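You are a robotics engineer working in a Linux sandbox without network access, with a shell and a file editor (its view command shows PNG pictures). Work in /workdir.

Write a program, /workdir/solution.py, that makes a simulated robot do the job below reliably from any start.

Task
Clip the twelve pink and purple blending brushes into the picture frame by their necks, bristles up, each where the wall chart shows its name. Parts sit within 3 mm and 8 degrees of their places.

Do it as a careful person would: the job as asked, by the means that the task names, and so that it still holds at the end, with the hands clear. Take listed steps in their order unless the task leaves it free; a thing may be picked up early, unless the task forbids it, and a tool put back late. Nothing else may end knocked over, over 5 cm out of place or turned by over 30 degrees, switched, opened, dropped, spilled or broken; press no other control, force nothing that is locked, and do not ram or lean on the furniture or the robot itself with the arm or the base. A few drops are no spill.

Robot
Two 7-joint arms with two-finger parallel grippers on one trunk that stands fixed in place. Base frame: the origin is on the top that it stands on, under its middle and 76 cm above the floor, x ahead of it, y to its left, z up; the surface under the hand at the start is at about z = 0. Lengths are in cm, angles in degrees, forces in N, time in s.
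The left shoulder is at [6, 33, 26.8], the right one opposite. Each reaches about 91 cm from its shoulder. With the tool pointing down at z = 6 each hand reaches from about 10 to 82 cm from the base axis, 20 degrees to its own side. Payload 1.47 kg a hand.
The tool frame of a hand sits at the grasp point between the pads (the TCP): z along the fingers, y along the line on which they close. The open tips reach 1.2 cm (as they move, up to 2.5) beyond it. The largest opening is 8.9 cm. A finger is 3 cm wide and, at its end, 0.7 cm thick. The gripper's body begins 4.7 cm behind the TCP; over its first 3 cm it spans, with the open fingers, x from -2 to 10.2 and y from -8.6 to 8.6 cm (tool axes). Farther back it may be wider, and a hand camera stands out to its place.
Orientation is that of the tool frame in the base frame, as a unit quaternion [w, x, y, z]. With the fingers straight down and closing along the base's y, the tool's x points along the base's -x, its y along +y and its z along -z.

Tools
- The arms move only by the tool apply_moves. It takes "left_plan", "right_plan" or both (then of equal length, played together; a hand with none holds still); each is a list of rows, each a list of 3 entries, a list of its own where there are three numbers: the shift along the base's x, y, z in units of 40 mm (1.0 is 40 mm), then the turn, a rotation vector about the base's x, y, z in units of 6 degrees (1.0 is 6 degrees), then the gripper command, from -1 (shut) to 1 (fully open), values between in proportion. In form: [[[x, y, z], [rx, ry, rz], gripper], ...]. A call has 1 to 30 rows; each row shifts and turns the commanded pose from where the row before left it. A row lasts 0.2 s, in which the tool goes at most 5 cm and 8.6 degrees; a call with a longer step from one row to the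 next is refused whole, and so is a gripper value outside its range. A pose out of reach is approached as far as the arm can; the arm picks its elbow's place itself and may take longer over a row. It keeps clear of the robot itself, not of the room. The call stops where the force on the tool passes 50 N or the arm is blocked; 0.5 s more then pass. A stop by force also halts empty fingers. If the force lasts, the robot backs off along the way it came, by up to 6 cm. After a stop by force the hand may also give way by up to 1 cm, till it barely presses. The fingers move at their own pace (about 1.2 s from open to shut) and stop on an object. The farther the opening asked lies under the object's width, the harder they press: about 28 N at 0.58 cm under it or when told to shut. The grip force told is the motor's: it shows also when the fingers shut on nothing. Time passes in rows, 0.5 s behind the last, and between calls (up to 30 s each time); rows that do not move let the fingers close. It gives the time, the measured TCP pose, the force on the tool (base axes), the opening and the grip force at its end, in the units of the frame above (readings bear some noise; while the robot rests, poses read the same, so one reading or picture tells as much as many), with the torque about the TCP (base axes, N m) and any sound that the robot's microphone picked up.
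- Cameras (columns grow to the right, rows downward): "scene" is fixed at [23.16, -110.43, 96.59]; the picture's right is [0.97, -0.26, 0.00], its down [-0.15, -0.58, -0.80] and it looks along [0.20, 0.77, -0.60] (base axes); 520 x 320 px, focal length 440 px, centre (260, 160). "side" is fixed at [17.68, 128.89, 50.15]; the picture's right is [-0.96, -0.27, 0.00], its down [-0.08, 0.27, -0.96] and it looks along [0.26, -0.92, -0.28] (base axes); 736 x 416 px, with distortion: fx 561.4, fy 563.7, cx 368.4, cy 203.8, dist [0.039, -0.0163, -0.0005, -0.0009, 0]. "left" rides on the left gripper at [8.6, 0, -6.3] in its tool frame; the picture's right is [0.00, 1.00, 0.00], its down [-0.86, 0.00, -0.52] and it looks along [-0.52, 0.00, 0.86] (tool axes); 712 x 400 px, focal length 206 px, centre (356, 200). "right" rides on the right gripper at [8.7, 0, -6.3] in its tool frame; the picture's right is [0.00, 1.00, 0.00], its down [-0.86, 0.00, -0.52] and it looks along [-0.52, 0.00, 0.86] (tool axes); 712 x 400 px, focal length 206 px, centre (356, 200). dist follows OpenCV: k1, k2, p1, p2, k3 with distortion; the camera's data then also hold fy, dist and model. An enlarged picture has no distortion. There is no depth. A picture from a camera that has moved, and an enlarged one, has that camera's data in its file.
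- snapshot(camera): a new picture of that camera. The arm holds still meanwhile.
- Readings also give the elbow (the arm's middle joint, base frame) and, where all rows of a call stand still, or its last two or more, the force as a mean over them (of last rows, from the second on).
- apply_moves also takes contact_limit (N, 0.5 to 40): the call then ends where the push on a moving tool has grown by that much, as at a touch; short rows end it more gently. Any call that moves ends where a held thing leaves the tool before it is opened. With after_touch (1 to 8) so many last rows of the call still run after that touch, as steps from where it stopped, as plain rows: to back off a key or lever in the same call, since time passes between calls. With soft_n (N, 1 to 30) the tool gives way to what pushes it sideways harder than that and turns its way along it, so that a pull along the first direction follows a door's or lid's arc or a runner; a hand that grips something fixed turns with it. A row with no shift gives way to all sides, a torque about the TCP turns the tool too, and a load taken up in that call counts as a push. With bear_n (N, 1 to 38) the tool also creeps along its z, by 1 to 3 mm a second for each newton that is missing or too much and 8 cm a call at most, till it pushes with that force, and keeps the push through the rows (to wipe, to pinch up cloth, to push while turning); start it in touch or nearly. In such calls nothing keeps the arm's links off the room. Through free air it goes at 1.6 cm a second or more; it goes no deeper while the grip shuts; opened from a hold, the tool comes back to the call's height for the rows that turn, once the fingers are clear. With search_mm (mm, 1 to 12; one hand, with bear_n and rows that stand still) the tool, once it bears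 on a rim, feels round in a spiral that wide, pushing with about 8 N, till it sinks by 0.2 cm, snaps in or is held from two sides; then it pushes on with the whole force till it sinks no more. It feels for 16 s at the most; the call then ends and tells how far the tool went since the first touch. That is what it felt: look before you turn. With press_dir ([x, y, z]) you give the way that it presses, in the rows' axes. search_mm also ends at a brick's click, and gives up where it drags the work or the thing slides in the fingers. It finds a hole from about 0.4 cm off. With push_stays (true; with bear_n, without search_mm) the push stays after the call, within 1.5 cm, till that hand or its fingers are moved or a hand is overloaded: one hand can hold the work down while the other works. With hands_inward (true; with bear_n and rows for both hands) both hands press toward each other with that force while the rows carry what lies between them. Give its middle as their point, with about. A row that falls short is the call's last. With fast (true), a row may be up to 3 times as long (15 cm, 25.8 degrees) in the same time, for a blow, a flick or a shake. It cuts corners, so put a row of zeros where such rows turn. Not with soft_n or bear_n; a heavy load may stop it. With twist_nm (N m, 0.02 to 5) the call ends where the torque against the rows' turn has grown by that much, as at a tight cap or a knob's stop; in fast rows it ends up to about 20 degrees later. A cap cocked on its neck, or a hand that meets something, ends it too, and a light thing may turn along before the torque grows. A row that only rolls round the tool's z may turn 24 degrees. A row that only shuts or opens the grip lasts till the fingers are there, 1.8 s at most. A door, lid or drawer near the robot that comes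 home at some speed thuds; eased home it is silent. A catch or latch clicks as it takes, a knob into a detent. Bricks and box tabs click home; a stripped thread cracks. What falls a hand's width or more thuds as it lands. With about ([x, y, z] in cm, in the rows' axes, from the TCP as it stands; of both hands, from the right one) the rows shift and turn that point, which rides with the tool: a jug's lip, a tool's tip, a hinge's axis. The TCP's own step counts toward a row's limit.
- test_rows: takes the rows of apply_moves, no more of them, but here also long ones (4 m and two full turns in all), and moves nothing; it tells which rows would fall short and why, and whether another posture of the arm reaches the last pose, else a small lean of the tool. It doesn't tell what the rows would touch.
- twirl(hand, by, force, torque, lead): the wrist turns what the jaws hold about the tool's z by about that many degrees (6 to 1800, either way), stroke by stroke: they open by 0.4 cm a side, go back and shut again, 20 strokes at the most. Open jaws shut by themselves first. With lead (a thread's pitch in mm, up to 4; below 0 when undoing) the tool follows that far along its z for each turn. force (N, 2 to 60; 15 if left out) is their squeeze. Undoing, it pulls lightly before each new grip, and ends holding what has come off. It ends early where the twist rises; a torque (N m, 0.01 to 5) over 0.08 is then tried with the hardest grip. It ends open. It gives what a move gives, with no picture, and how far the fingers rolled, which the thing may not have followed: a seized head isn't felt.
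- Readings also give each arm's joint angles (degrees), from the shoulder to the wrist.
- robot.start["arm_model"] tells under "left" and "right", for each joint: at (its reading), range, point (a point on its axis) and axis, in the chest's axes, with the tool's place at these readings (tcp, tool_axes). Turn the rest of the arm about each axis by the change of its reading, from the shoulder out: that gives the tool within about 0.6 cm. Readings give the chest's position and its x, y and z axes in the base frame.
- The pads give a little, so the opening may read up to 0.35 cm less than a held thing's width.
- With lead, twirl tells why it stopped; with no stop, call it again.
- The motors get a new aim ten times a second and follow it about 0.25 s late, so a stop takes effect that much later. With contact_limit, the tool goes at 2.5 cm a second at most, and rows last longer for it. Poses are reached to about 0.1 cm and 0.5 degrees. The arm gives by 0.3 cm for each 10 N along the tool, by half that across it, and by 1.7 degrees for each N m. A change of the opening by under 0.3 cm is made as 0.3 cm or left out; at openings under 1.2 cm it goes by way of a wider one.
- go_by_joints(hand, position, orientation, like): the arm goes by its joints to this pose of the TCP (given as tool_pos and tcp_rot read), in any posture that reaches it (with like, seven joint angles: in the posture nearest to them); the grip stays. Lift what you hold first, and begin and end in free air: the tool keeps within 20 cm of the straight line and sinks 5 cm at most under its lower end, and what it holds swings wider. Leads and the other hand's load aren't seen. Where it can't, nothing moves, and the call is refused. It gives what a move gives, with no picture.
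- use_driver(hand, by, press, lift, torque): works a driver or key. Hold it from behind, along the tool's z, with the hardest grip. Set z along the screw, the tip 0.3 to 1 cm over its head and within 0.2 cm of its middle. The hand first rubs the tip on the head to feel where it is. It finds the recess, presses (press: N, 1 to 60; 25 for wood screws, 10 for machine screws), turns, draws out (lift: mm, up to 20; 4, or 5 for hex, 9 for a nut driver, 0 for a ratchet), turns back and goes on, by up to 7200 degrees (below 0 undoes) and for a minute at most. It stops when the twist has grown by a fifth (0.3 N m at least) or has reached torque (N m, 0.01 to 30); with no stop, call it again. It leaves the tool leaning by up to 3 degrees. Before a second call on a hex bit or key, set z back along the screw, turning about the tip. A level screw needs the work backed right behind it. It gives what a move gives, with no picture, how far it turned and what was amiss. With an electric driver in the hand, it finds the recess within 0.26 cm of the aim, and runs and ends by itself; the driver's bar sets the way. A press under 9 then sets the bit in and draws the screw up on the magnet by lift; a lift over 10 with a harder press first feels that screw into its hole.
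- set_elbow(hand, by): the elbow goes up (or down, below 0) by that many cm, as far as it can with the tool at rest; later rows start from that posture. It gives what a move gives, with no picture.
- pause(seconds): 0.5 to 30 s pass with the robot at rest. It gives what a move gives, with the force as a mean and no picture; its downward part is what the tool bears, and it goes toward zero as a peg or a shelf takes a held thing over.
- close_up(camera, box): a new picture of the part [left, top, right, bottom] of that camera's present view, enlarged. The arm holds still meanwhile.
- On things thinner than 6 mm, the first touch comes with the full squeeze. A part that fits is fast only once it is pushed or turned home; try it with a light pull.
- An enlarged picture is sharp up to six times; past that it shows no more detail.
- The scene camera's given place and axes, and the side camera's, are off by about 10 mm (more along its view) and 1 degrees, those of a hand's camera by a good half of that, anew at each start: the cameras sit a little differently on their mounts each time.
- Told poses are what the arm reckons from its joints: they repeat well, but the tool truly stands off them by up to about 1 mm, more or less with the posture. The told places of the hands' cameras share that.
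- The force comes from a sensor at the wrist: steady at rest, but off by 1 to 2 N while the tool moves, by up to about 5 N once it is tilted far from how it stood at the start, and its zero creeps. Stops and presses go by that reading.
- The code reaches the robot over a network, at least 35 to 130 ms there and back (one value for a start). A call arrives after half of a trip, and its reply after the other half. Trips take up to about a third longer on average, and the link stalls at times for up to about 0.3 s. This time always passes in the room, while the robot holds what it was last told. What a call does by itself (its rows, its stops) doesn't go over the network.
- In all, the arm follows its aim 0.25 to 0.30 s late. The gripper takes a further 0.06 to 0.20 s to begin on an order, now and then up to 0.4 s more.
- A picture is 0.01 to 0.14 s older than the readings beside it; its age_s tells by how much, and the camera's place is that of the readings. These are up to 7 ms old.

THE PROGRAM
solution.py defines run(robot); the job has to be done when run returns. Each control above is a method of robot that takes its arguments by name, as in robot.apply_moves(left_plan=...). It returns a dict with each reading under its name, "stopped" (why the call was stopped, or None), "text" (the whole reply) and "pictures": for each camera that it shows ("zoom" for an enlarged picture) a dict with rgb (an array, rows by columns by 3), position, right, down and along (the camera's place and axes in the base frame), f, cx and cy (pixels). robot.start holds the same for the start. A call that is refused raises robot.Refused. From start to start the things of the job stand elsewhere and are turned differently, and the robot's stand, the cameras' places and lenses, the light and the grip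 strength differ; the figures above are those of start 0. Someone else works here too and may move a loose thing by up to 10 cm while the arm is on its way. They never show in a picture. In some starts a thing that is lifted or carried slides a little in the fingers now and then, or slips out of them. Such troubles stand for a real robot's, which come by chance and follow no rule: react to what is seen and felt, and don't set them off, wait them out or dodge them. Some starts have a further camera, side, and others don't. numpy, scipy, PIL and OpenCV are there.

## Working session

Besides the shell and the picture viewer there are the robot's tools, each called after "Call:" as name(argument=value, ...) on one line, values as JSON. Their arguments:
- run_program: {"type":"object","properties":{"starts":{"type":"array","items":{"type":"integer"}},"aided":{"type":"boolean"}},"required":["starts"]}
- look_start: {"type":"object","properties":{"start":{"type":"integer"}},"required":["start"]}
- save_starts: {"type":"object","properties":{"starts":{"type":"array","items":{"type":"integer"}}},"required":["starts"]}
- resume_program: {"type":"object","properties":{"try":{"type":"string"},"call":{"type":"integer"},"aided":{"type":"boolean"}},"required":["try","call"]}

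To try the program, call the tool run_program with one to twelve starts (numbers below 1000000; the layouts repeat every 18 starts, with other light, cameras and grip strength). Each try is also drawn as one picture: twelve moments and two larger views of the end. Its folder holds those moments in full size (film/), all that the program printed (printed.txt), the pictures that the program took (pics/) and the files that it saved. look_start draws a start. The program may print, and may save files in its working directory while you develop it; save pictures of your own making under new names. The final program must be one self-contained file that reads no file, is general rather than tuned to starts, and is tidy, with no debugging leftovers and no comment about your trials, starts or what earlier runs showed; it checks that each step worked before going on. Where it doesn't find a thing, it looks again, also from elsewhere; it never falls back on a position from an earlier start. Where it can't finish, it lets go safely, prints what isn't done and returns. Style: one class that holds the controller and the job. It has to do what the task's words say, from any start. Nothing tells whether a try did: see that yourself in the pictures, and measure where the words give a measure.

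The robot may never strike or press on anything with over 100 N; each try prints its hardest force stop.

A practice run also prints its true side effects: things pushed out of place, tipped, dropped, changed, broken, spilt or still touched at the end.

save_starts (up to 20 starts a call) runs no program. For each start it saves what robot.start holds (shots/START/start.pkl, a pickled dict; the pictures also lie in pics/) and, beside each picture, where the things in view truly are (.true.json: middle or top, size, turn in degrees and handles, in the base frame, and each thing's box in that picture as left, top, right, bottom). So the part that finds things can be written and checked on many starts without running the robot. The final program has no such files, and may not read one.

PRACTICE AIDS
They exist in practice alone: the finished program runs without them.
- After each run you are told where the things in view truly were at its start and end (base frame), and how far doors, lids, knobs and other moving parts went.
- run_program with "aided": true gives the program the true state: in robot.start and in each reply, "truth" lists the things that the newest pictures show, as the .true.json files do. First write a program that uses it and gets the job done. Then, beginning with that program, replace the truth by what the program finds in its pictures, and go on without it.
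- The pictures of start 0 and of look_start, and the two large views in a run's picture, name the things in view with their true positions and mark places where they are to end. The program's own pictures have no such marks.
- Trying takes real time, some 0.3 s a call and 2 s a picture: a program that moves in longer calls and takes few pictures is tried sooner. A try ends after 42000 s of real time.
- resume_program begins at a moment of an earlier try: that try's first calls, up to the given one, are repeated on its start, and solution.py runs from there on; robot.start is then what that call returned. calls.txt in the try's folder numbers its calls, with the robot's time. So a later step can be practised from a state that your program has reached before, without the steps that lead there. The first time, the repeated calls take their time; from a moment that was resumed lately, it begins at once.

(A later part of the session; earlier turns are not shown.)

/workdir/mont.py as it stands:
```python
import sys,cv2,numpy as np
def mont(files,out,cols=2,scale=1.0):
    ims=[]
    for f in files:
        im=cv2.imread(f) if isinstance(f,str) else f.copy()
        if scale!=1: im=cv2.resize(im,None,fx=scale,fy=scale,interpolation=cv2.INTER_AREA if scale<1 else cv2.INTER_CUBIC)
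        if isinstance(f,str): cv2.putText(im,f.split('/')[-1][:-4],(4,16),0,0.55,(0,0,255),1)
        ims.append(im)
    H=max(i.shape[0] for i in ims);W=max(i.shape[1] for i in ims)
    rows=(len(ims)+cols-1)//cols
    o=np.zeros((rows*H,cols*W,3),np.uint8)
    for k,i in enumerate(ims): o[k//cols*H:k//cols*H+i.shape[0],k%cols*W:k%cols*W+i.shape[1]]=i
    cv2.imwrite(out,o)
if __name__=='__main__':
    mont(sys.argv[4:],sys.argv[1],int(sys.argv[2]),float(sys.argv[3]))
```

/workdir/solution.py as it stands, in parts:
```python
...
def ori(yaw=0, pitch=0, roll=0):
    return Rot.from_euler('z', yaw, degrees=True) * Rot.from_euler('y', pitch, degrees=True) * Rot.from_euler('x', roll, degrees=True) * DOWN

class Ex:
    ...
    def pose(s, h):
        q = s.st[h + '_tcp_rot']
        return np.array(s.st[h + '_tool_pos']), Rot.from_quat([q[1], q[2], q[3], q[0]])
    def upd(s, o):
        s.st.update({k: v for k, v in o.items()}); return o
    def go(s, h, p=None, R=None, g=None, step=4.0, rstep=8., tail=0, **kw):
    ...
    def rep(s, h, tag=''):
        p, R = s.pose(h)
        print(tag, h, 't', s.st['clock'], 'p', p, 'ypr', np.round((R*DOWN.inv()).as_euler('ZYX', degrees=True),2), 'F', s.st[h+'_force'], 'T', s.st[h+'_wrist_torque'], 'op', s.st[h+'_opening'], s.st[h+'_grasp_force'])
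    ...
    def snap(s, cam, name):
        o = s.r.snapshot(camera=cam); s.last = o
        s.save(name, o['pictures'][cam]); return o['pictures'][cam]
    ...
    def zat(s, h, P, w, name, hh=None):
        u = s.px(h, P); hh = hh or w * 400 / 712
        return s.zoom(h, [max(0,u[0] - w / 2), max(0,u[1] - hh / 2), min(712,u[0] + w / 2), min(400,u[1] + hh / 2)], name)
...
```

Call:
run_program(starts=[0], aided=true)

```text
start 0: the program ran to its end; ended at 21 s after 20 calls; force stops 0; side effects: none; picture: runs/004_start0/film.png
truly, at the start (base frame, cm): blending brush middle [37.4, 35.5, 1.2], turned -1.0 degrees; blending brush middle [37.8, 31.9, 1.2], turned 8.0 degrees; blending brush middle [36.6, 27.6, 1.2], turned -11.0 degrees; blending brush middle [32.5, -17.9, 1.2], turned 9.0 degrees; blending brush middle [33.7, -21.0, 1.2], turned -5.0 degrees; blending brush middle [32.8, -24.4, 1.2], turned -1.0 degrees; blending brush middle [20.8, 33.1, 1.2], turned -66.0 degrees; blending brush middle [19.6, -24.1, 1.2], turned -77.0 degrees; blending brush middle [32.6, -27.3, 1.2], turned 1.0 degrees; blending brush middle [32.9, -30.3, 1.2], turned 5.0 degrees; blending brush middle [37.8, -38.5, 1.2], turned 14.0 degrees; blending brush middle [32.2, -32.9, 1.2], turned 4.0 degrees; sixth lower clip tongue middle [40.4, -5.7, 1.6], turned to -0.0 degrees (shut 0.0, open 28.0); first lower clip tongue middle [40.4, 13.4, 1.6], turned to -0.0 degrees (shut 0.0, open 28.0); fifth lower clip tongue middle [40.7, -2.1, 1.6], turned to -0.0 degrees (shut 0.0, open 28.0); loose clip tongue middle [45.7, -25.5, 0.7], turned to -0.0 degrees (shut 0.0, open 28.0)
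truly, at the end (base frame, cm): blending brush middle [37.4, 35.5, 1.2], turned -1.0 degrees; blending brush middle [37.8, 31.9, 1.2], turned 8.0 degrees; blending brush middle [36.6, 27.6, 1.2], turned -11.0 degrees; blending brush middle [32.5, -17.9, 1.2], turned 9.0 degrees; blending brush middle [33.7, -21.0, 1.2], turned -5.0 degrees; blending brush middle [32.8, -24.4, 1.2], turned -1.0 degrees; blending brush middle [20.8, 33.1, 1.2], turned -66.0 degrees; blending brush middle [19.6, -24.1, 1.2], turned -77.0 degrees; blending brush middle [32.6, -27.3, 1.2], turned 1.0 degrees; blending brush middle [32.9, -30.3, 1.2], turned 5.0 degrees; blending brush middle [37.8, -38.5, 1.2], turned 14.0 degrees; blending brush middle [32.2, -32.9, 1.2], turned 4.0 degrees; first lower clip tongue middle [40.4, 13.4, 1.6], turned to -0.0 degrees (shut 0.0, open 28.0); fourth lower clip tongue middle [40.6, 1.6, 1.6], turned to -0.0 degrees (shut 0.0, open 28.0); backing paper middle [46.5, -29.7, 1.0], turned -49.0 degrees; ornate picture frame middle [46.1, 4.0, 0.9], turned -90.0 degrees
truly, parts that move: sixth lower clip tongue turns from 0 (shut) to 28 (open) degrees: -0 at the start, -0 to -0 on the way, -0 at the end; first lower clip tongue turns from 0 (shut) to 28 (open) degrees: -0 at the start, -0 to -0 on the way, -0 at the end; fifth lower clip tongue turns from 0 (shut) to 28 (open) degrees: -0 at the start, -0 to -0 on the way, -0 at the end; loose clip tongue turns from 0 (shut) to 28 (open) degrees: -0 at the start, -0 to -0 on the way, -0 at the end; fourth upper clip tongue turns from 0 (shut) to 28 (open) degrees: -0 at the start, -0 to -0 on the way, -0 at the end; third upper clip tongue turns from 0 (shut) to 28 (open) degrees: -0 at the start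, -0 to -0 on the way, -0 at the end; fifth upper clip tongue turns from 0 (shut) to 28 (open) degrees: -0 at the start, -0 to -0 on the way, -0 at the end; loose clip tongue turns from 0 (shut) to 28 (open) degrees: -0 at the start, -0 to -0 on the way, -0 at the end
05e+01 -3.013e+01  3.000e-02] F [-0.1, 0.2, 0.0] T [-0.03, -0.02, 0.01] op 8.88 0.0
 left t 16.9 p [32.99 27.03 15.97] ypr [-0.11  0.    0.11] F [0.1, 0.3, 0.3] T [-0.03, 0.01, 0.0] op 8.88 0.1
 left t 19.7 p [33.03 21.91  8.07] ypr [ 79.3  -39.9   -0.26] F [0.2, 0.3, 0.4] T [-0.09, 0.03, 0.03] op 8.88 0.0
[{'name': 'blending brush', 'centre': [37.4, 35.5, 1.2], 'size': [14.9, 2.4, 2.4], 'yaw': -1.0, 'tilt': 0, 'foot_top_z': [0.0, 2.4]}, {'name': 'blending brush', 'centre': [37.8, 31.9, 1.2], 'size': [14.9, 2.5, 2.4], 'yaw': 8.0, 'tilt': 0, 'foot_top_z': [0.0, 2.4]}, {'name': 'blending brush', 'centre': [36.6, 27.6, 1.2], 'size': [14.9, 2.3, 2.4], 'yaw': -11.0, 'tilt': 0, 'foot_top_z': [0.0, 2.4]}, {'name': 'blending brush', 'centre': [32.5, -17.9, 1.2], 'size': [14.9, 2.5, 2.4], 'yaw': 9.0, 'tilt': 0, 'foot_top_z': [0.0, 2.4]}, {'name': 'blending brush', 'centre': [33.7, -21.0, 1.2], 'size': [14.9, 2.5, 2.4], 'yaw': -5.0, 'tilt': 0, 'foot_top_z': [0.0, 2.4]}, {'name': 'blending brush', 'centre': [32.8, -24.4, 1.2], 'size': [14.9, 2.4, 2.4], 'yaw': -1.0, 'tilt': 0, 'foot_top_z': [0.0, 2.4]}, {'name': 'blending brush', 'centre': [20.8, 33.1, 1.2], 'size': [14.9, 2.3, 2.4], 'yaw': -66.0, 'tilt': 0, 'foot_top_z': [0.0, 2.4]}, {'name': 'blending brush', 'centre': [19.6, -24.1, 1.2], 'size': [14.9, 2.3, 2.4], 'yaw': -77.0, 'tilt': 0, 'foot_top_z': [0.0, 2.4]}, {'name': 'blending brush', 'centre': [32.6, -27.3, 1.2], 'size': [14.9, 2.6, 2.4], 'yaw': 1.0, 'tilt': 0, 'foot_top_z': [0.0, 2.4]}, {'name': 'blending brush',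 'centre': [32.9, -30.3, 1.2], 'size': [14.9, 2.3, 2.4], 'yaw': 5.0, 'tilt': 0, 'foot_top_z': [0.0, 2.4]}, {'name': 'blending brush', 'centre': [37.8, -38.5, 1.2], 'size': [14.9, 2.3, 2.4], 'yaw': 14.0, 'tilt': 0, 'foot_top_z': [0.0, 2.4]}, {'name': 'blending brush', 'centre': [32.2, -32.9, 1.2], 'size': [14.9, 2.6, 2.4], 'yaw': 4.0, 'tilt': 0, 'foot_top_z': [0.0, 2.4]}, {'name': 'first lower clip tongue', 'centre': [40.4, 13.4, 1.6], 'moves': 'turns', 'axis': [-1.0, 0.01, 0.0], 'pivot': [40.4, 14.0, 1.1], 'now': -0.0, 'shut_open': [0.0, 28.0]}, {'name': 'backing paper', 'centre': [46.5, -29.7, 1.0], 'size': [1.6, 2.4, 0.0], 'yaw': -49.0, 'tilt': 179, 'foot_top_z': [0.9, 1.0]}, {'name': 'adhesive clip', 'centre': [46.5, -29.7, 0.9], 'size': [1.6, 2.4, 0.1], 'yaw': -49.0, 'tilt': 179, 'foot_top_z': [0.8, 0.9]}, {'name': 'ornate picture frame', 'centre': [46.1, 4.0, 0.9], 'size': [38.1, 54.3, 2.0], 'yaw': -90.0, 'tilt': 0, 'foot_top_z': [-0.1, 2.0]}]
```

```bash
cd /workdir; python3 mont.py tmp/m.png 2 1 $(find runs/004_start0 -name 'a?.png' | sort)
```

```text
(no output)
```

View /workdir/tmp/m.png

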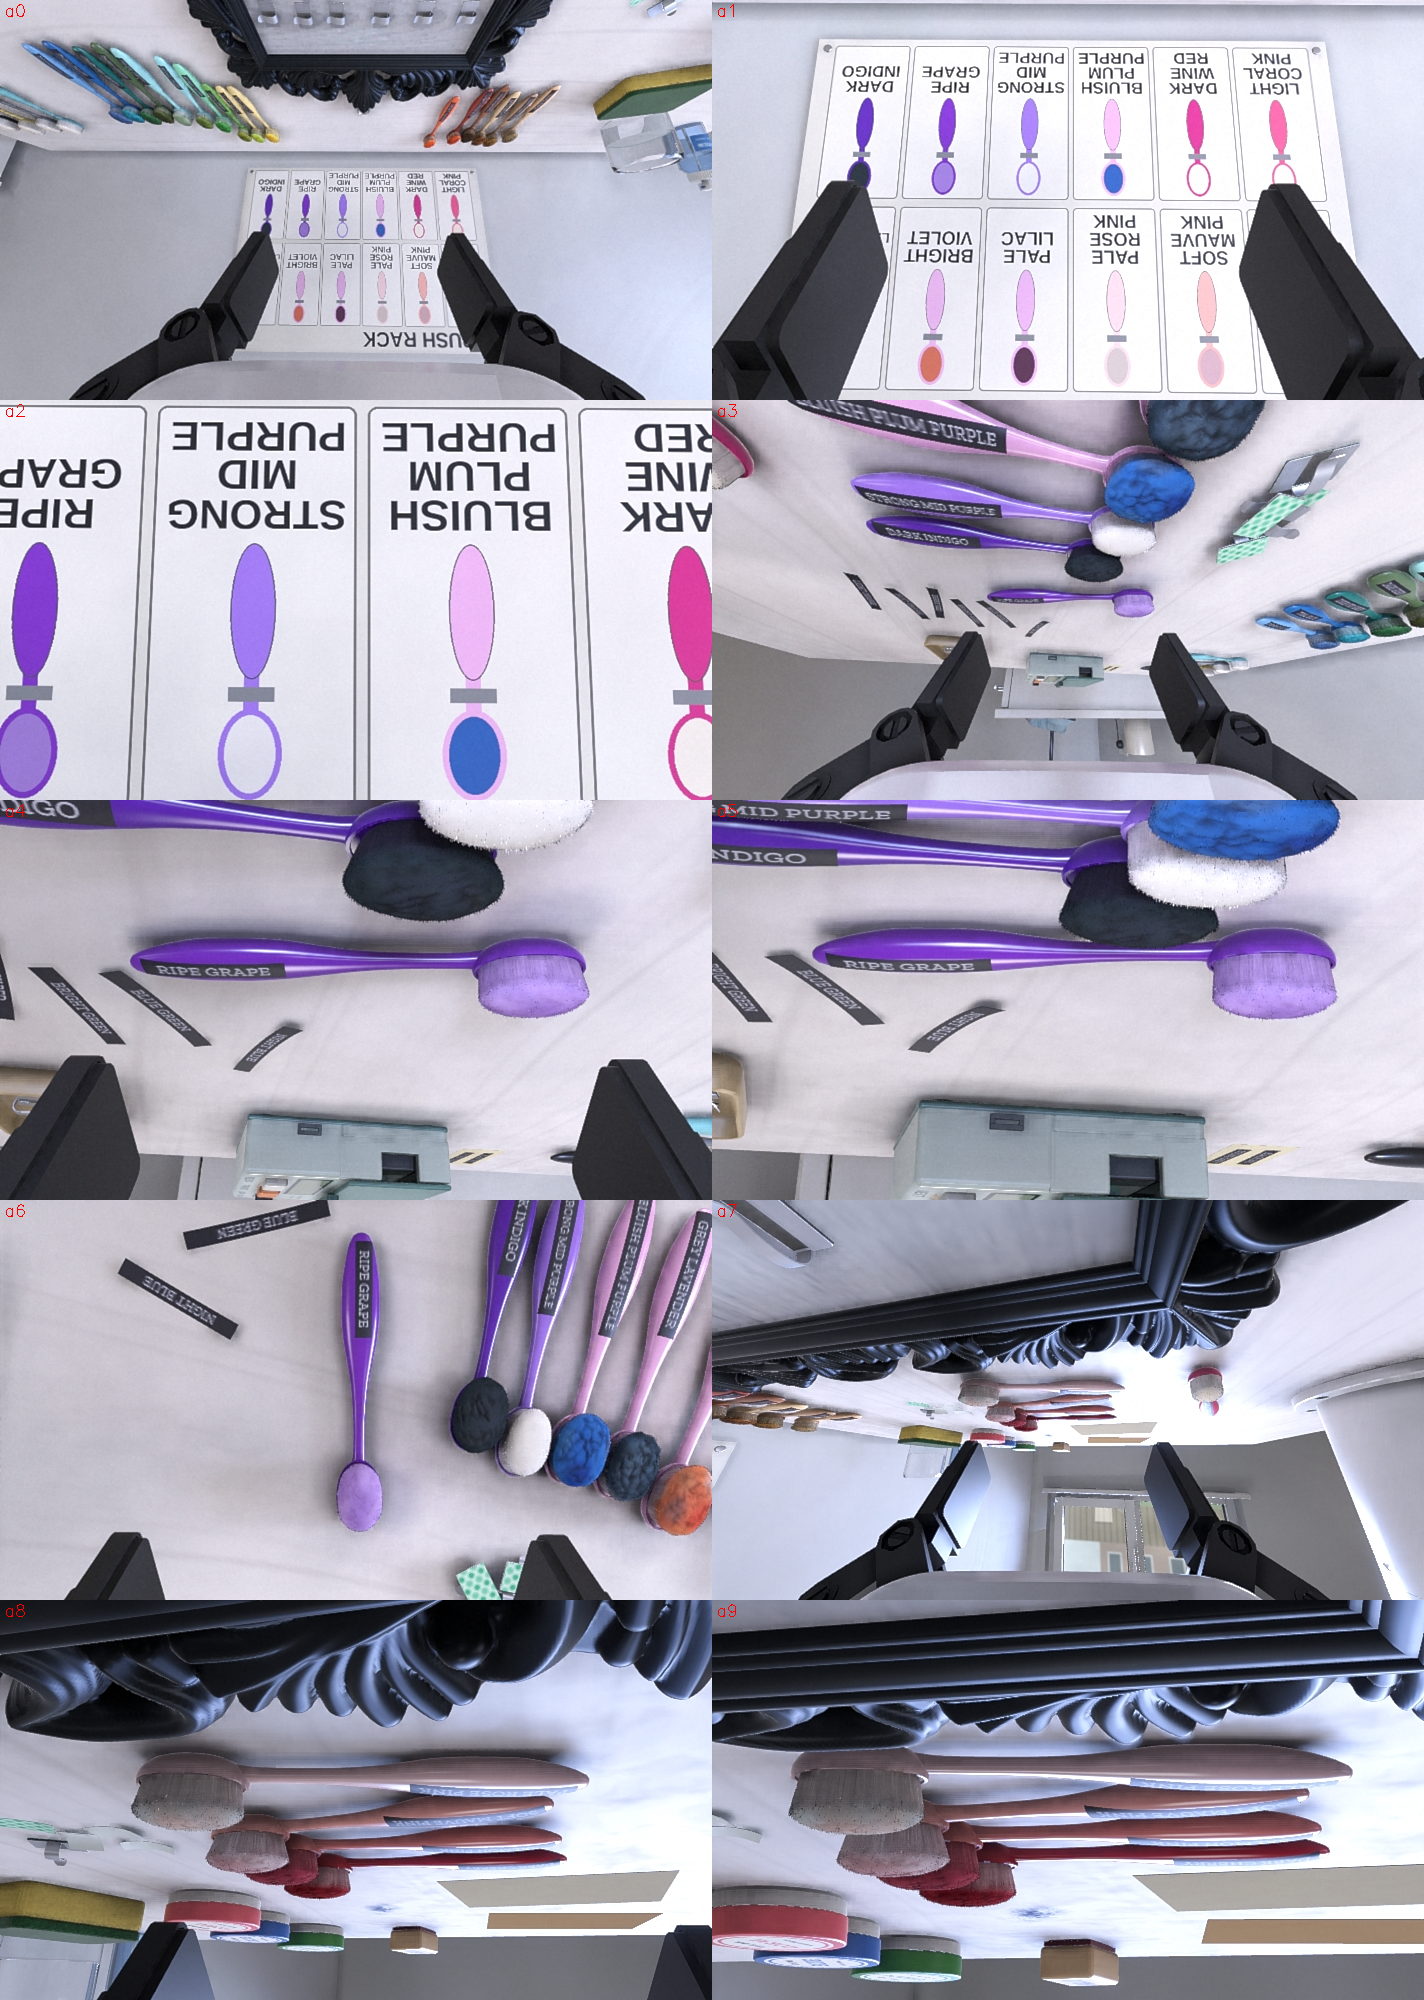

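```bash
cd /workdir; cat > geo.py <<'EOF'
import numpy as np, cv2, pickle
def load(f): return pickle.load(open(f,'rb'))
def proj(pic,P):
    d=np.asarray(P,float)-pic['position']; z=d@pic['along']
    return np.stack([pic['cx']+pic['f']*(d@pic['right'])/z, pic['cy']+pic.get('fy',pic['f'])*(d@pic['down'])/z],-1)
def ray(pic,u):
    u=np.asarray(u,float)
    return pic['along']+((u[...,0:1]-pic['cx'])*pic['right']+(u[...,1:2]-pic['cy'])*pic['down'])/pic['f']
def onz(pic,u,z):
    r=ray(pic,u); return pic['position']+r*((z-pic['position'][2])/r[...,2:3])
def rect(pic,O,U,V,ur,vr,s,grid=None):
    u=np.arange(ur[0],ur[1],1/s); v=np.arange(vr[0],vr[1],1/s)
    P=np.array(O,float)+u[None,:,None]*np.array(U,float)+v[:,None,None]*np.array(V,float)
    m=proj(pic,P).astype(np.float32)
    im=cv2.remap(np.ascontiguousarray(pic['rgb'][...,::-1]),m[...,0],m[...,1],cv2.INTER_CUBIC)
    if grid:
        ov=im.copy()
        for a in np.arange(np.ceil(ur[0]/grid)*grid,ur[1],grid):
            x=int(round((a-ur[0])*s)); cv2.line(ov,(x,0),(x,im.shape[0]),(0,200,0),1); cv2.putText(im,'%g'%round(a,2),(x+1,10),0,0.35,(0,0,255),1)
        for a in np.arange(np.ceil(vr[0]/grid)*grid,vr[1],grid):
            y=int(round((a-vr[0])*s)); cv2.line(ov,(0,y),(im.shape[1],y),(0,200,0),1); cv2.putText(im,'%g'%round(a,2),(1,y-1),0,0.35,(0,0,255),1)
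        im=cv2.addWeighted(im,0.7,ov,0.3,0)
    return im
EOF
python3 -c "
from geo import *
a=np.radians(14);U=[np.cos(a),np.sin(a),0];V=[np.sin(a),-np.cos(a),0]
i1=rect(load('runs/004_start0/a6.pkl'),[37.8,-38.5,0.6],U,V,(-8.5,8.5),(-2,2),80,0.5)
a=np.radians(-11);U=[np.cos(a),np.sin(a),0]
i2=rect(load('runs/004_start0/a9.pkl'),[36.6,27.6,0],U,[0,0,-1],(-8.5,8.5),(-3,1),80,0.5)
i3=rect(load('runs/003_start0/a5.pkl'),[40.1,-5.7,0],[0,1,0],[0,0,-1],(-2,2.25),(-2.5,1),320,0.25)
cv2.imwrite('tmp/m.png',np.vstack([i1,i2,i3[:,:i1.shape[1]]]))
i=rect(load('runs/003_start0/a0.pkl'),[0,0,0.3],[1,0,0],[0,-1,0],(22,70),(-24,16),25,2)
cv2.imwrite('tmp/m2.png',i)
print(load('runs/004_start0/a9.pkl')['position'],load('runs/003_start0/a5.pkl')['position'])
"
```

```text
[30.93 -0.41  8.31] [19.37 -5.72  9.8 ]
```

View /workdir/tmp/m.png

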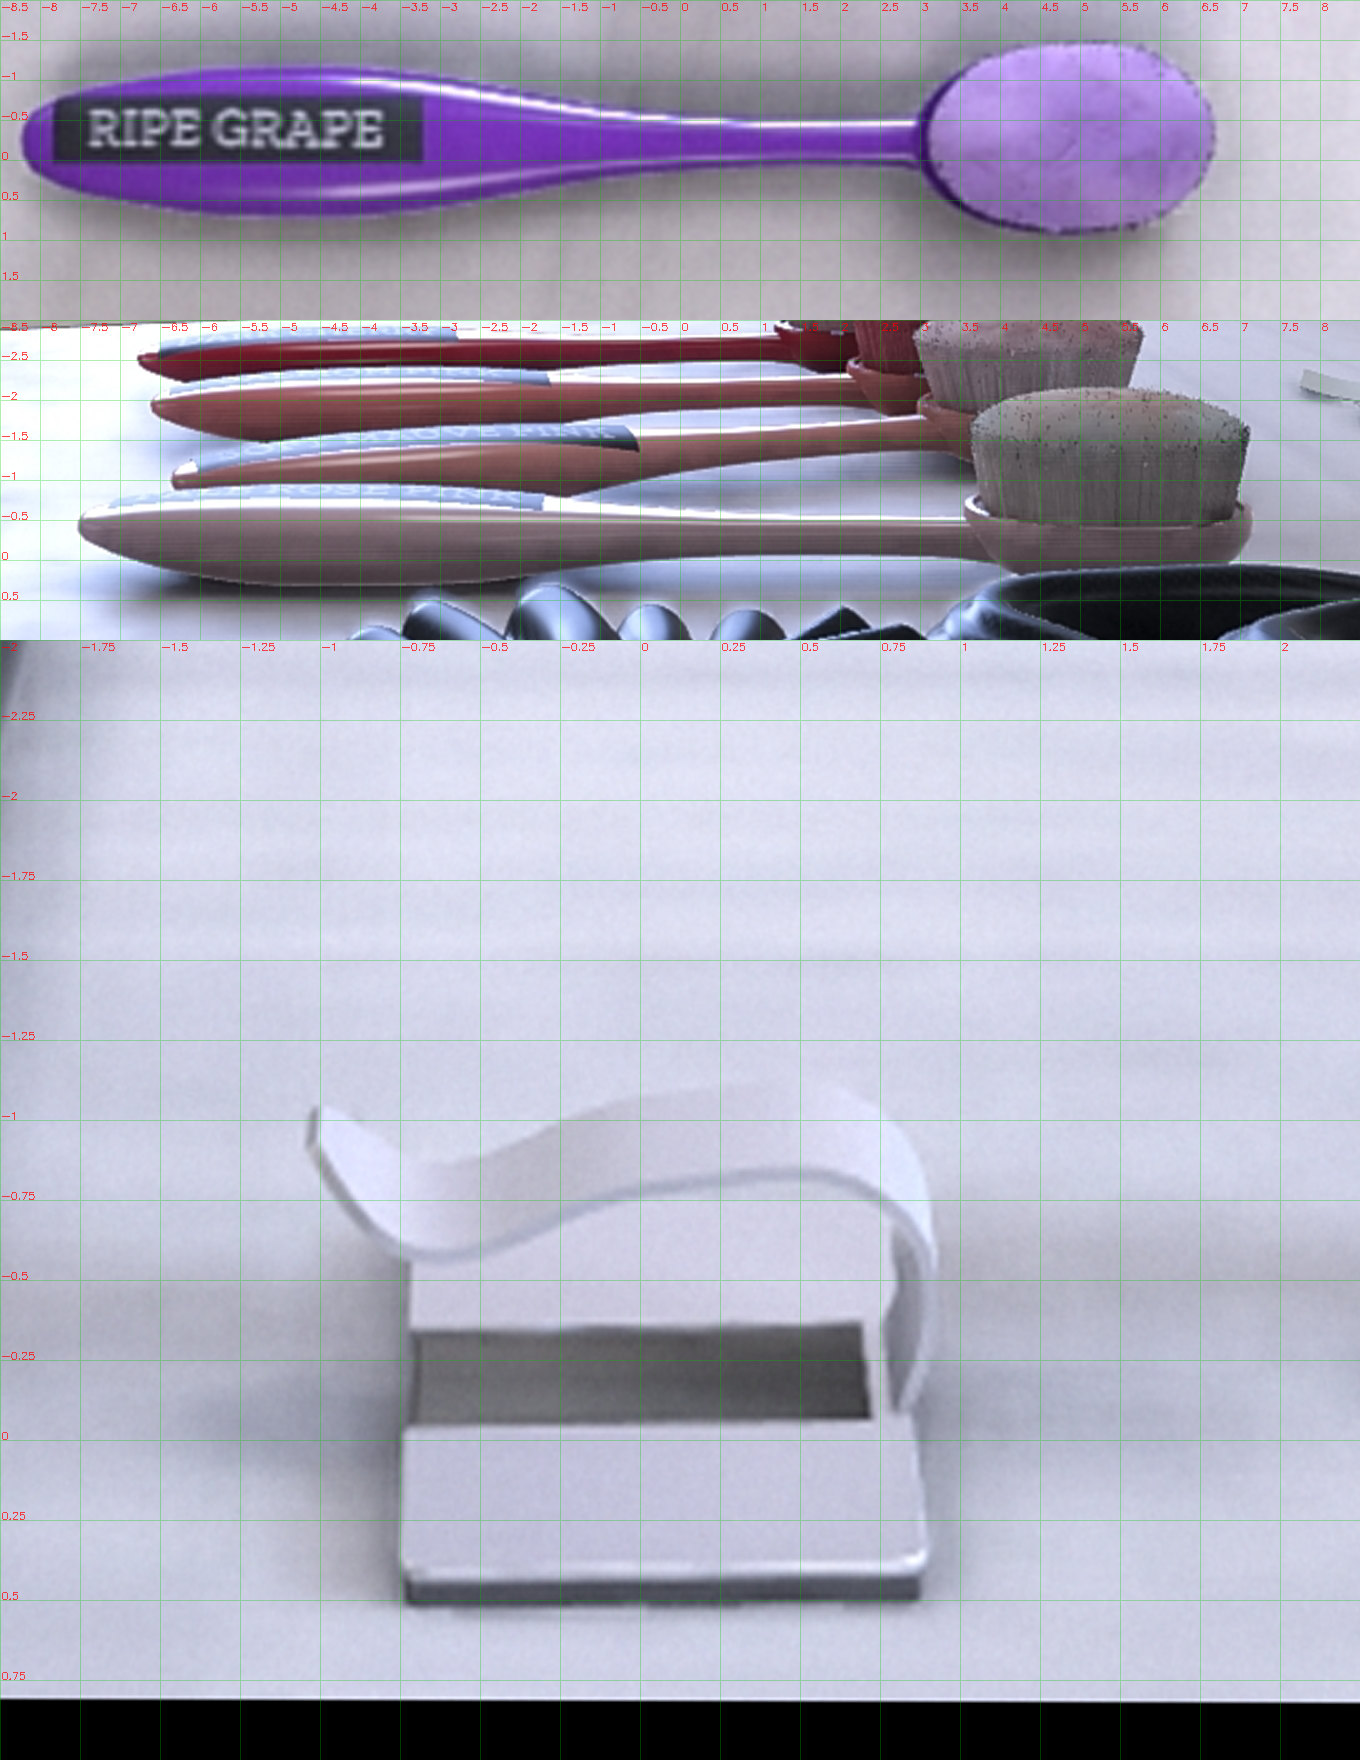

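View /workdir/tmp/m2.png

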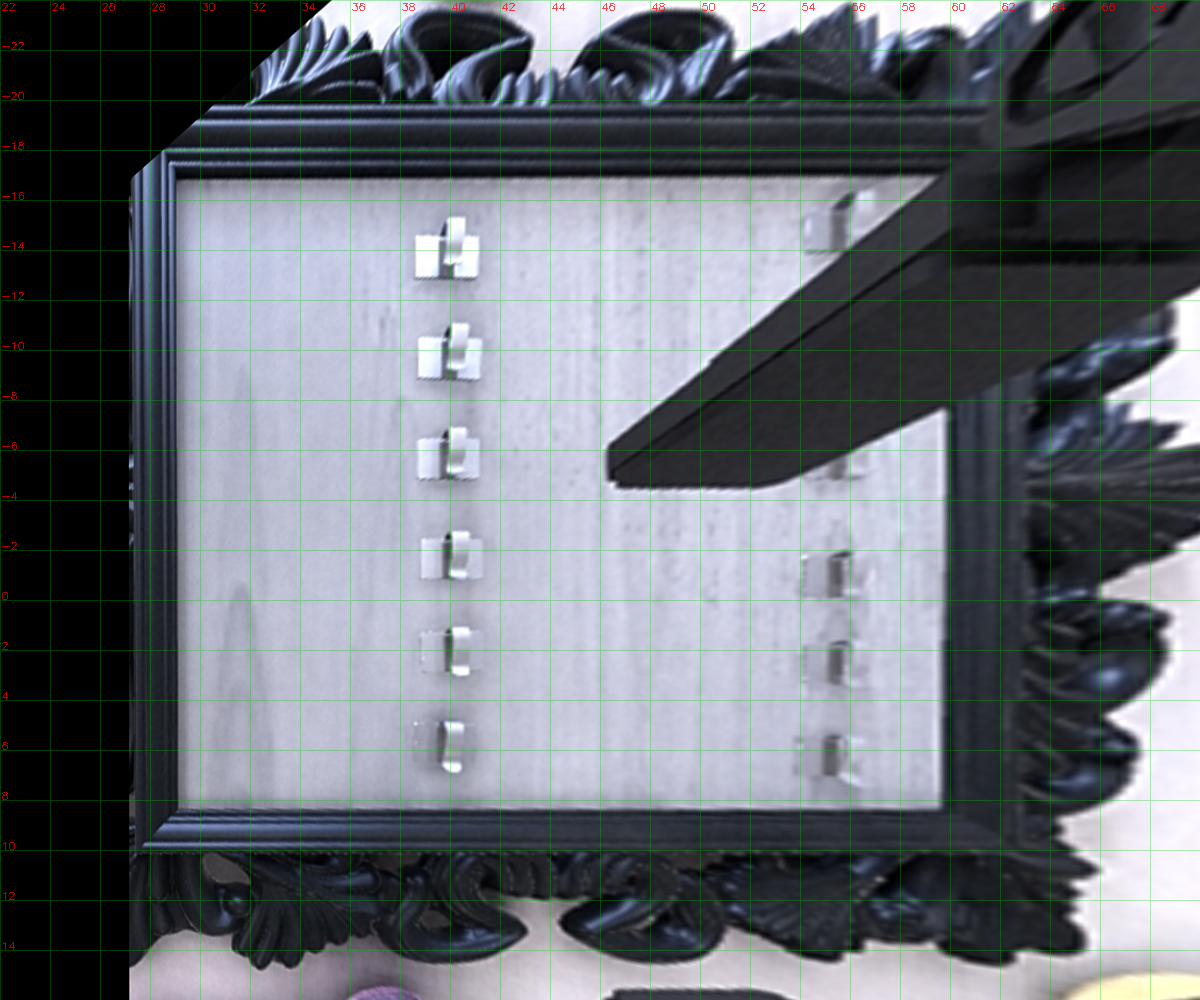

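```bash
cd /workdir; cat base.txt > solution.py; cat >> solution.py <<'EOF'
def G(w): return w/8.88*2-1
def run(robot):
    np.set_printoptions(suppress=True, precision=2)
    e = Ex(robot); h='right'
    e.go('left', [35, 40, 28], ori())
    e.go(h, [50, -34, 8], ori())
    for w in (8.88, 5, 3.5, 2.5, 1.7, 0.6, 0):
        e.go(h, [50, -34, 3.5], ori(), g=G(w), tail=4)
        e.rep(h, 'pre')
        o = e.go(h, [50, -34, 0.5], ori(), step=0.15, contact_limit=3)
        e.rep(h, 'touch %.1f' % w)
        e.go(h, [50, -34, 3.5], ori())
    print(o['text'])
    e.snap(h, 'a0')
    e.go(h, [50, -34, 8], ori(), g=G(3.5))
    e.go(h, [35, -2, 8], ori(), g=G(1.7))
    e.go(h, [35, -2, 4], ori())
    o = e.go(h, [35, -2, 1], ori(), step=0.15, contact_limit=3)
    e.rep(h, 'touch backing')
    e.go(h, [35, -2, 8], ori())
    for x in (27.5, 27, 26.5):
        e.go(h, [x+1.6, -2, 5], ori())
        o = e.go(h, [x+1.6, -2, 1], ori(), step=0.15, contact_limit=3)
        e.rep(h, 'touch rim')
        e.go(h, [x+1.6, -2, 5], ori())
    e.go(h, [35, -2, 8], ori())
EOF
```

```text
(no output)
```

Call:
run_program(starts=[0], aided=true)

```text
start 0: the program ran to its end; ended at 59 s after 39 calls; force stops 0; side effects: none; picture: runs/005_start0/film.png
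truly, at the start (base frame, cm): blending brush middle [37.4, 35.5, 1.2], turned -1.0 degrees; blending brush middle [37.8, 31.9, 1.2], turned 8.0 degrees; blending brush middle [36.6, 27.6, 1.2], turned -11.0 degrees; blending brush middle [32.5, -17.9, 1.2], turned 9.0 degrees; blending brush middle [33.7, -21.0, 1.2], turned -5.0 degrees; blending brush middle [32.8, -24.4, 1.2], turned -1.0 degrees; blending brush middle [20.8, 33.1, 1.2], turned -66.0 degrees; blending brush middle [19.6, -24.1, 1.2], turned -77.0 degrees; blending brush middle [32.6, -27.3, 1.2], turned 1.0 degrees; blending brush middle [32.9, -30.3, 1.2], turned 5.0 degrees; blending brush middle [37.8, -38.5, 1.2], turned 14.0 degrees; blending brush middle [32.2, -32.9, 1.2], turned 4.0 degrees; sixth lower clip tongue middle [40.4, -5.7, 1.6], turned to -0.0 degrees (shut 0.0, open 28.0); first lower clip tongue middle [40.4, 13.4, 1.6], turned to -0.0 degrees (shut 0.0, open 28.0); fifth lower clip tongue middle [40.7, -2.1, 1.6], turned to -0.0 degrees (shut 0.0, open 28.0); loose clip tongue middle [45.7, -25.5, 0.7], turned to -0.0 degrees (shut 0.0, open 28.0)
truly, at the end (base frame, cm): blending brush middle [37.4, 35.5, 1.2], turned -1.0 degrees; blending brush middle [37.8, 31.9, 1.2], turned 8.0 degrees; blending brush middle [36.6, 27.6, 1.2], turned -11.0 degrees; blending brush middle [32.5, -17.9, 1.2], turned 9.0 degrees; blending brush middle [33.7, -21.0, 1.2], turned -5.0 degrees; blending brush middle [32.8, -24.4, 1.2], turned -1.0 degrees; blending brush middle [20.8, 33.1, 1.2], turned -66.0 degrees; blending brush middle [19.6, -24.1, 1.2], turned -77.0 degrees; blending brush middle [32.6, -27.3, 1.2], turned 1.0 degrees; blending brush middle [32.9, -30.3,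 1.2], turned 5.0 degrees; blending brush middle [37.8, -38.5, 1.2], turned 14.0 degrees; blending brush middle [32.2, -32.9, 1.2], turned 4.0 degrees; fifth lower clip tongue middle [40.7, -2.1, 1.6], turned to -0.0 degrees (shut 0.0, open 28.0); sixth lower clip tongue middle [40.4, -5.7, 1.6], turned to -0.0 degrees (shut 0.0, open 28.0); fourth lower clip tongue middle [40.6, 1.6, 1.6], turned to -0.0 degrees (shut 0.0, open 28.0); third lower clip tongue middle [40.5, 5.5, 1.6], turned to -0.0 degrees (shut 0.0, open 28.0)
truly, parts that move: sixth lower clip tongue turns from 0 (shut) to 28 (open) degrees: -0 at the start, -0 to -0 on the way, -0 at the end; first lower clip tongue turns from 0 (shut) to 28 (open) degrees: -0 at the start, -0 to -0 on the way, -0 at the end; fifth lower clip tongue turns from 0 (shut) to 28 (open) degrees: -0 at the start, -0 to -0 on the way, -0 at the end; loose clip tongue turns from 0 (shut) to 28 (open) degrees: -0 at the start, -0 to -0 on the way, -0 at the end; loose clip tongue turns from 0 (shut) to 28 (open) degrees: -0 at the start, -0 to -0 on the way, -0 at the end; loose clip tongue turns from 0 (shut) to 28 (open) degrees: -0 at the start, -0 to -0 on the way, -0 at the end; fourth lower clip tongue turns from 0 (shut) to 28 (open) degrees: -0 at the start, -0 to -0 on the way, -0 at the end; third lower clip tongue turns from 0 (shut) to 28 (open) degrees: -0 at the start, -0 to -0 on the way, -0 at the end
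, 0.01, 0.02] op 0.6 0.0
pre right t 37.2 p [ 50.03 -34.05   3.53] ypr [0.11 0.34 0.  ] F [0.2, 0.3, 0.1] T [-0.03, 0.03, 0.0] op 0.0 22.6
STOP stopped in row 10 (right hand): the force on the tool changed by as much as was asked; the commanded pose now lies on the row's line, as far along as the tool got
touch 0.0 right t 39.7 p [ 50.02 -33.97   2.4 ] ypr [0.11 0.23 0.  ] F [0.1, 0.2, 0.4] T [-0.04, -0.01, 0.0] op 0.0 22.3
clock: 39.7
left_tool_pos: [35.01, 39.99, 27.99]
left_tcp_rot: [0.0, 0.001, 1.0, 0.0]
left_force: [0.0, 0.0, 0.1]
left_wrist_torque: [0.0, 0.01, 0.0]
left_opening: 8.88
left_grasp_force: 0.0
left_joint angles: [52.3, -57.1, -43.7, 137.2, -35.5, 90.7, -155.8]
left_elbow: [-4.9, 53.09, 45.9]
right_tool_pos: [50.02, -33.97, 2.4]
right_tcp_rot: [-0.002, -0.001, 1.0, 0.0]
right_force: [0.1, 0.2, 0.4]
right_wrist_torque: [-0.04, -0.01, 0.0]
right_opening: 0.0
right_grasp_force: 22.3
right_joint angles: [108.3, -47.6, -108.7, 129.9, -62.3, 52.3, -139.0]
right_elbow: [17.9, -53.11, 45.32]
right joints allow a turn about the tool's z of: [350.0, -40.0]
chest position: [0.01, -0.01, 26.78]
chest axes: [[1.0, 0.0, 0.0], [0.0, 1.0, 0.0], [0.0, 0.0, 1.0]]
stopped in row 10 (right hand): the force on the tool changed by as much as was asked; the commanded pose now lies on the row's line, as far along as the tool got
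STOP stopped in row 7 (right hand): the force on the tool changed by as much as was asked; the commanded pose now lies on the row's line, as far along as the tool got
touch backing right t 46.6 p [35.09 -1.99  3.4 ] ypr [0.11 0.11 0.34] F [0.3, -0.1, 0.1] T [0.03, 0.05, 0.01] op 1.68 0.1
STOP stopped in row 6 (right hand): the force on the tool changed by as much as was asked; the commanded pose now lies on the row's line, as far along as the tool got
touch rim right t 50.4 p [29.12 -1.97  4.4 ] ypr [-0.    0.23 -0.11] F [-0.1, 0.0, 0.5] T [0.02, -0.03, 0.01] op 1.68 0.1
STOP stopped in row 6 (right hand): the force on the tool changed by as much as was asked; the commanded pose now lies on the row's line, as far along as the tool got
touch rim right t 53.7 p [28.61 -1.98  4.4 ] ypr [-0.11 -0.23  0.11] F [-0.1, 0.3, 0.2] T [-0.02, -0.01, 0.01] op 1.68 0.0
STOP stopped in row 6 (right hand): the force on the tool changed by as much as was asked; the commanded pose now lies on the row's line, as far along as the tool got
touch rim right t 56.9 p [28.12 -1.96  4.41] ypr [-0.11  0.23  0.23] F [0.1, 0.2, 0.2] T [-0.02, 0.02, 0.01] op 1.68 0.0
```

```bash
cd /workdir; cat runs/005_start0/printed.txt | grep -v "^left"
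```

```text
pre right t 6.9 p [ 50.03 -33.96   3.59] ypr [ 0.   -0.34 -0.11] F [0.0, -0.1, -0.1] T [0.03, 0.0, 0.01] op 8.88 0.0
STOP stopped in row 18 (right hand): the force on the tool changed by as much as was asked; the commanded pose now lies on the row's line, as far along as the tool got
touch 8.9 right t 11.0 p [ 50.09 -33.98   1.18] ypr [0.   0.23 0.  ] F [0.0, -0.3, 0.2] T [0.03, 0.01, 0.01] op 8.88 0.1
pre right t 13.4 p [ 50.01 -34.     3.43] ypr [ 0.   -0.11 -0.11] F [0.1, 0.1, 0.2] T [0.0, 0.0, 0.0] op 5.01 0.0
STOP stopped in row 10 (right hand): the force on the tool changed by as much as was asked; the commanded pose now lies on the row's line, as far along as the tool got
touch 5.0 right t 15.9 p [ 49.99 -34.03   2.25] ypr [ 0.   -0.11  0.  ] F [0.2, -0.2, 0.7] T [0.03, 0.03, 0.01] op 5.01 0.1
pre right t 18.2 p [ 50.02 -34.06   3.44] ypr [ 0.   -0.11  0.  ] F [0.2, -0.1, -0.1] T [0.03, 0.03, 0.0] op 3.48 0.1
STOP stopped in row 9 (right hand): the force on the tool changed by as much as was asked; the commanded pose now lies on the row's line, as far along as the tool got
touch 3.5 right t 20.6 p [ 50.04 -34.07   2.42] ypr [0. 0. 0.] F [0.0, 0.1, 0.8] T [-0.04, 0.0, 0.01] op 3.48 0.0
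pre right t 23.0 p [ 49.95 -34.05   3.55] ypr [ 0.   -0.11 -0.11] F [0.1, 0.0, 0.0] T [0.02, 0.02, 0.01] op 2.48 0.2
STOP stopped in row 9 (right hand): the force on the tool changed by as much as was asked; the commanded pose now lies on the row's line, as far along as the tool got
touch 2.5 right t 25.3 p [ 50.02 -34.05   2.5 ] ypr [0.11 0.11 0.34] F [0.2, -0.2, 0.3] T [0.06, 0.03, 0.02] op 2.48 0.1
pre right t 27.6 p [ 50.02 -34.04   3.52] ypr [-0.34 -0.35 -0.46] F [0.1, -0.3, 0.0] T [0.06, 0.01, 0.0] op 1.68 0.0
STOP stopped in row 9 (right hand): the force on the tool changed by as much as was asked; the commanded pose now lies on the row's line, as far along as the tool got
touch 1.7 right t 30.1 p [ 50.04 -34.02   2.48] ypr [-0.11 -0.   -0.34] F [0.1, -0.4, 0.3] T [0.04, 0.02, 0.01] op 1.68 0.1
pre right t 32.4 p [ 50.   -34.02   3.52] ypr [-0.11 -0.11  0.23] F [0.1, 0.0, -0.1] T [0.01, 0.01, 0.0] op 0.6 0.1
STOP stopped in row 9 (right hand): the force on the tool changed by as much as was asked; the commanded pose now lies on the row's line, as far along as the tool got
touch 0.6 right t 34.8 p [ 50.04 -33.97   2.47] ypr [ 0.11  0.   -0.11] F [0.0, 0.0, 0.5] T [-0.01, 0.01, 0.02] op 0.6 0.0
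pre right t 37.2 p [ 50.03 -34.05   3.53] ypr [0.11 0.34 0.  ] F [0.2, 0.3, 0.1] T [-0.03, 0.03, 0.0] op 0.0 22.6
STOP stopped in row 10 (right hand): the force on the tool changed by as much as was asked; the commanded pose now lies on the row's line, as far along as the tool got
touch 0.0 right t 39.7 p [ 50.02 -33.97   2.4 ] ypr [0.11 0.23 0.  ] F [0.1, 0.2, 0.4] T [-0.04, -0.01, 0.0] op 0.0 22.3
clock: 39.7
right_tool_pos: [50.02, -33.97, 2.4]
right_tcp_rot: [-0.002, -0.001, 1.0, 0.0]
right_force: [0.1, 0.2, 0.4]
right_wrist_torque: [-0.04, -0.01, 0.0]
right_opening: 0.0
right_grasp_force: 22.3
right_joint angles: [108.3, -47.6, -108.7, 129.9, -62.3, 52.3, -139.0]
right_elbow: [17.9, -53.11, 45.32]
right joints allow a turn about the tool's z of: [350.0, -40.0]
chest position: [0.01, -0.01, 26.78]
chest axes: [[1.0, 0.0, 0.0], [0.0, 1.0, 0.0], [0.0, 0.0, 1.0]]
stopped in row 10 (right hand): the force on the tool changed by as much as was asked; the commanded pose now lies on the row's line, as far along as the tool got
STOP stopped in row 7 (right hand): the force on the tool changed by as much as was asked; the commanded pose now lies on the row's line, as far along as the tool got
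touch backing right t 46.6 p [35.09 -1.99  3.4 ] ypr [0.11 0.11 0.34] F [0.3, -0.1, 0.1] T [0.03, 0.05, 0.01] op 1.68 0.1
STOP stopped in row 6 (right hand): the force on the tool changed by as much as was asked; the commanded pose now lies on the row's line, as far along as the tool got
touch rim right t 50.4 p [29.12 -1.97  4.4 ] ypr [-0.    0.23 -0.11] F [-0.1, 0.0, 0.5] T [0.02, -0.03, 0.01] op 1.68 0.1
STOP stopped in row 6 (right hand): the force on the tool changed by as much as was asked; the commanded pose now lies on the row's line, as far along as the tool got
touch rim right t 53.7 p [28.61 -1.98  4.4 ] ypr [-0.11 -0.23  0.11] F [-0.1, 0.3, 0.2] T [-0.02, -0.01, 0.01] op 1.68 0.0
STOP stopped in row 6 (right hand): the force on the tool changed by as much as was asked; the commanded pose now lies on the row's line, as far along as the tool got
touch rim right t 56.9 p [28.12 -1.96  4.41] ypr [-0.11  0.23  0.23] F [0.1, 0.2, 0.2] T [-0.02, 0.02, 0.01] op 1.68 0.0
```

```bash
cd /workdir; cat base.txt > solution.py; cat >> solution.py <<'EOF'
def G(w): return w/8.88*2-1
def run(robot):
    np.set_printoptions(suppress=True, precision=2)
    e = Ex(robot); h='right'
    e.go('left', [35, 40, 28], ori())
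    a=np.radians(14); u=np.array([np.cos(a),np.sin(a),0]); S=-3.5
    c=np.array([37.8,-38.5,0])+S*u
    e.go(h, c+[0,0,7], ori(14), g=G(3.0))
    for k in range(4):
        e.upd(robot.apply_moves(right_plan=[[[0,0,0],[0,0,0],G(3.0)]])); e.rep(h,'zero')
    for k in range(4):
        e.upd(robot.apply_moves(right_plan=[[[0,0,-0.05],[0,0,0],G(3.0)]])); e.rep(h,'-0.2')
    e.go(h, c+[0,0,2.62], ori(14), step=0.5, contact_limit=4); e.rep(h,'down')
    e.snap(h,'a0')
    e.go(h, g=-1); e.rep(h,'grip')
    e.go(h, c+[0,0,7], ori(14)); e.rep(h,'lift')
    e.snap(h,'a1')
    x=40.7-3.0+S; y=-2.1
    e.go(h, [x,y-1.7,7], ori(0))
    e.go(h, [x,y-1.7,4.2], ori(0))
    e.go(h, [x,y-1.7,3.3], ori(0), step=0.1, contact_limit=2); e.rep(h,'touch')
    e.snap(h,'a2')
    e.zat(h,[40.7,-2.1,1.5],120,'a3')
    print(e.last['truth'])
    z=e.pose(h)[0][2]+0.03
    for k in range(1,13):
        o=e.go(h, [x,y-1.7+0.2*k,z], ori(0), tail=2); e.rep(h,'slide'); print(o['text'].split('\n')[-1])
        if k in (4,6,9): e.zat(h,[40.7,-2.1,1.5],120,'b%d'%k); print([t for t in e.last['truth'] if abs(t['centre'][1]+2.1)<2.5 and t['centre'][0]<45])
        if abs(o['right_force'][1])>6: break
    e.zat(h,[40.7,-2.1,1.5],120,'c0')
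    e.go(h, g=G(2.8)); e.rep(h,'open')
    e.go(h, [x,y,9], ori(0))
    e.snap(h,'c1')
    e.go(h, [45,y,8], ori(0,15),g=1)
    e.zat(h,[40.7,-2.1,1.5],200,'c2'); print([t for t in e.last['truth'] if abs(t['centre'][1]+2.1)<2.5 and t['centre'][0]<45])
EOF
```

```text
(no output)
```

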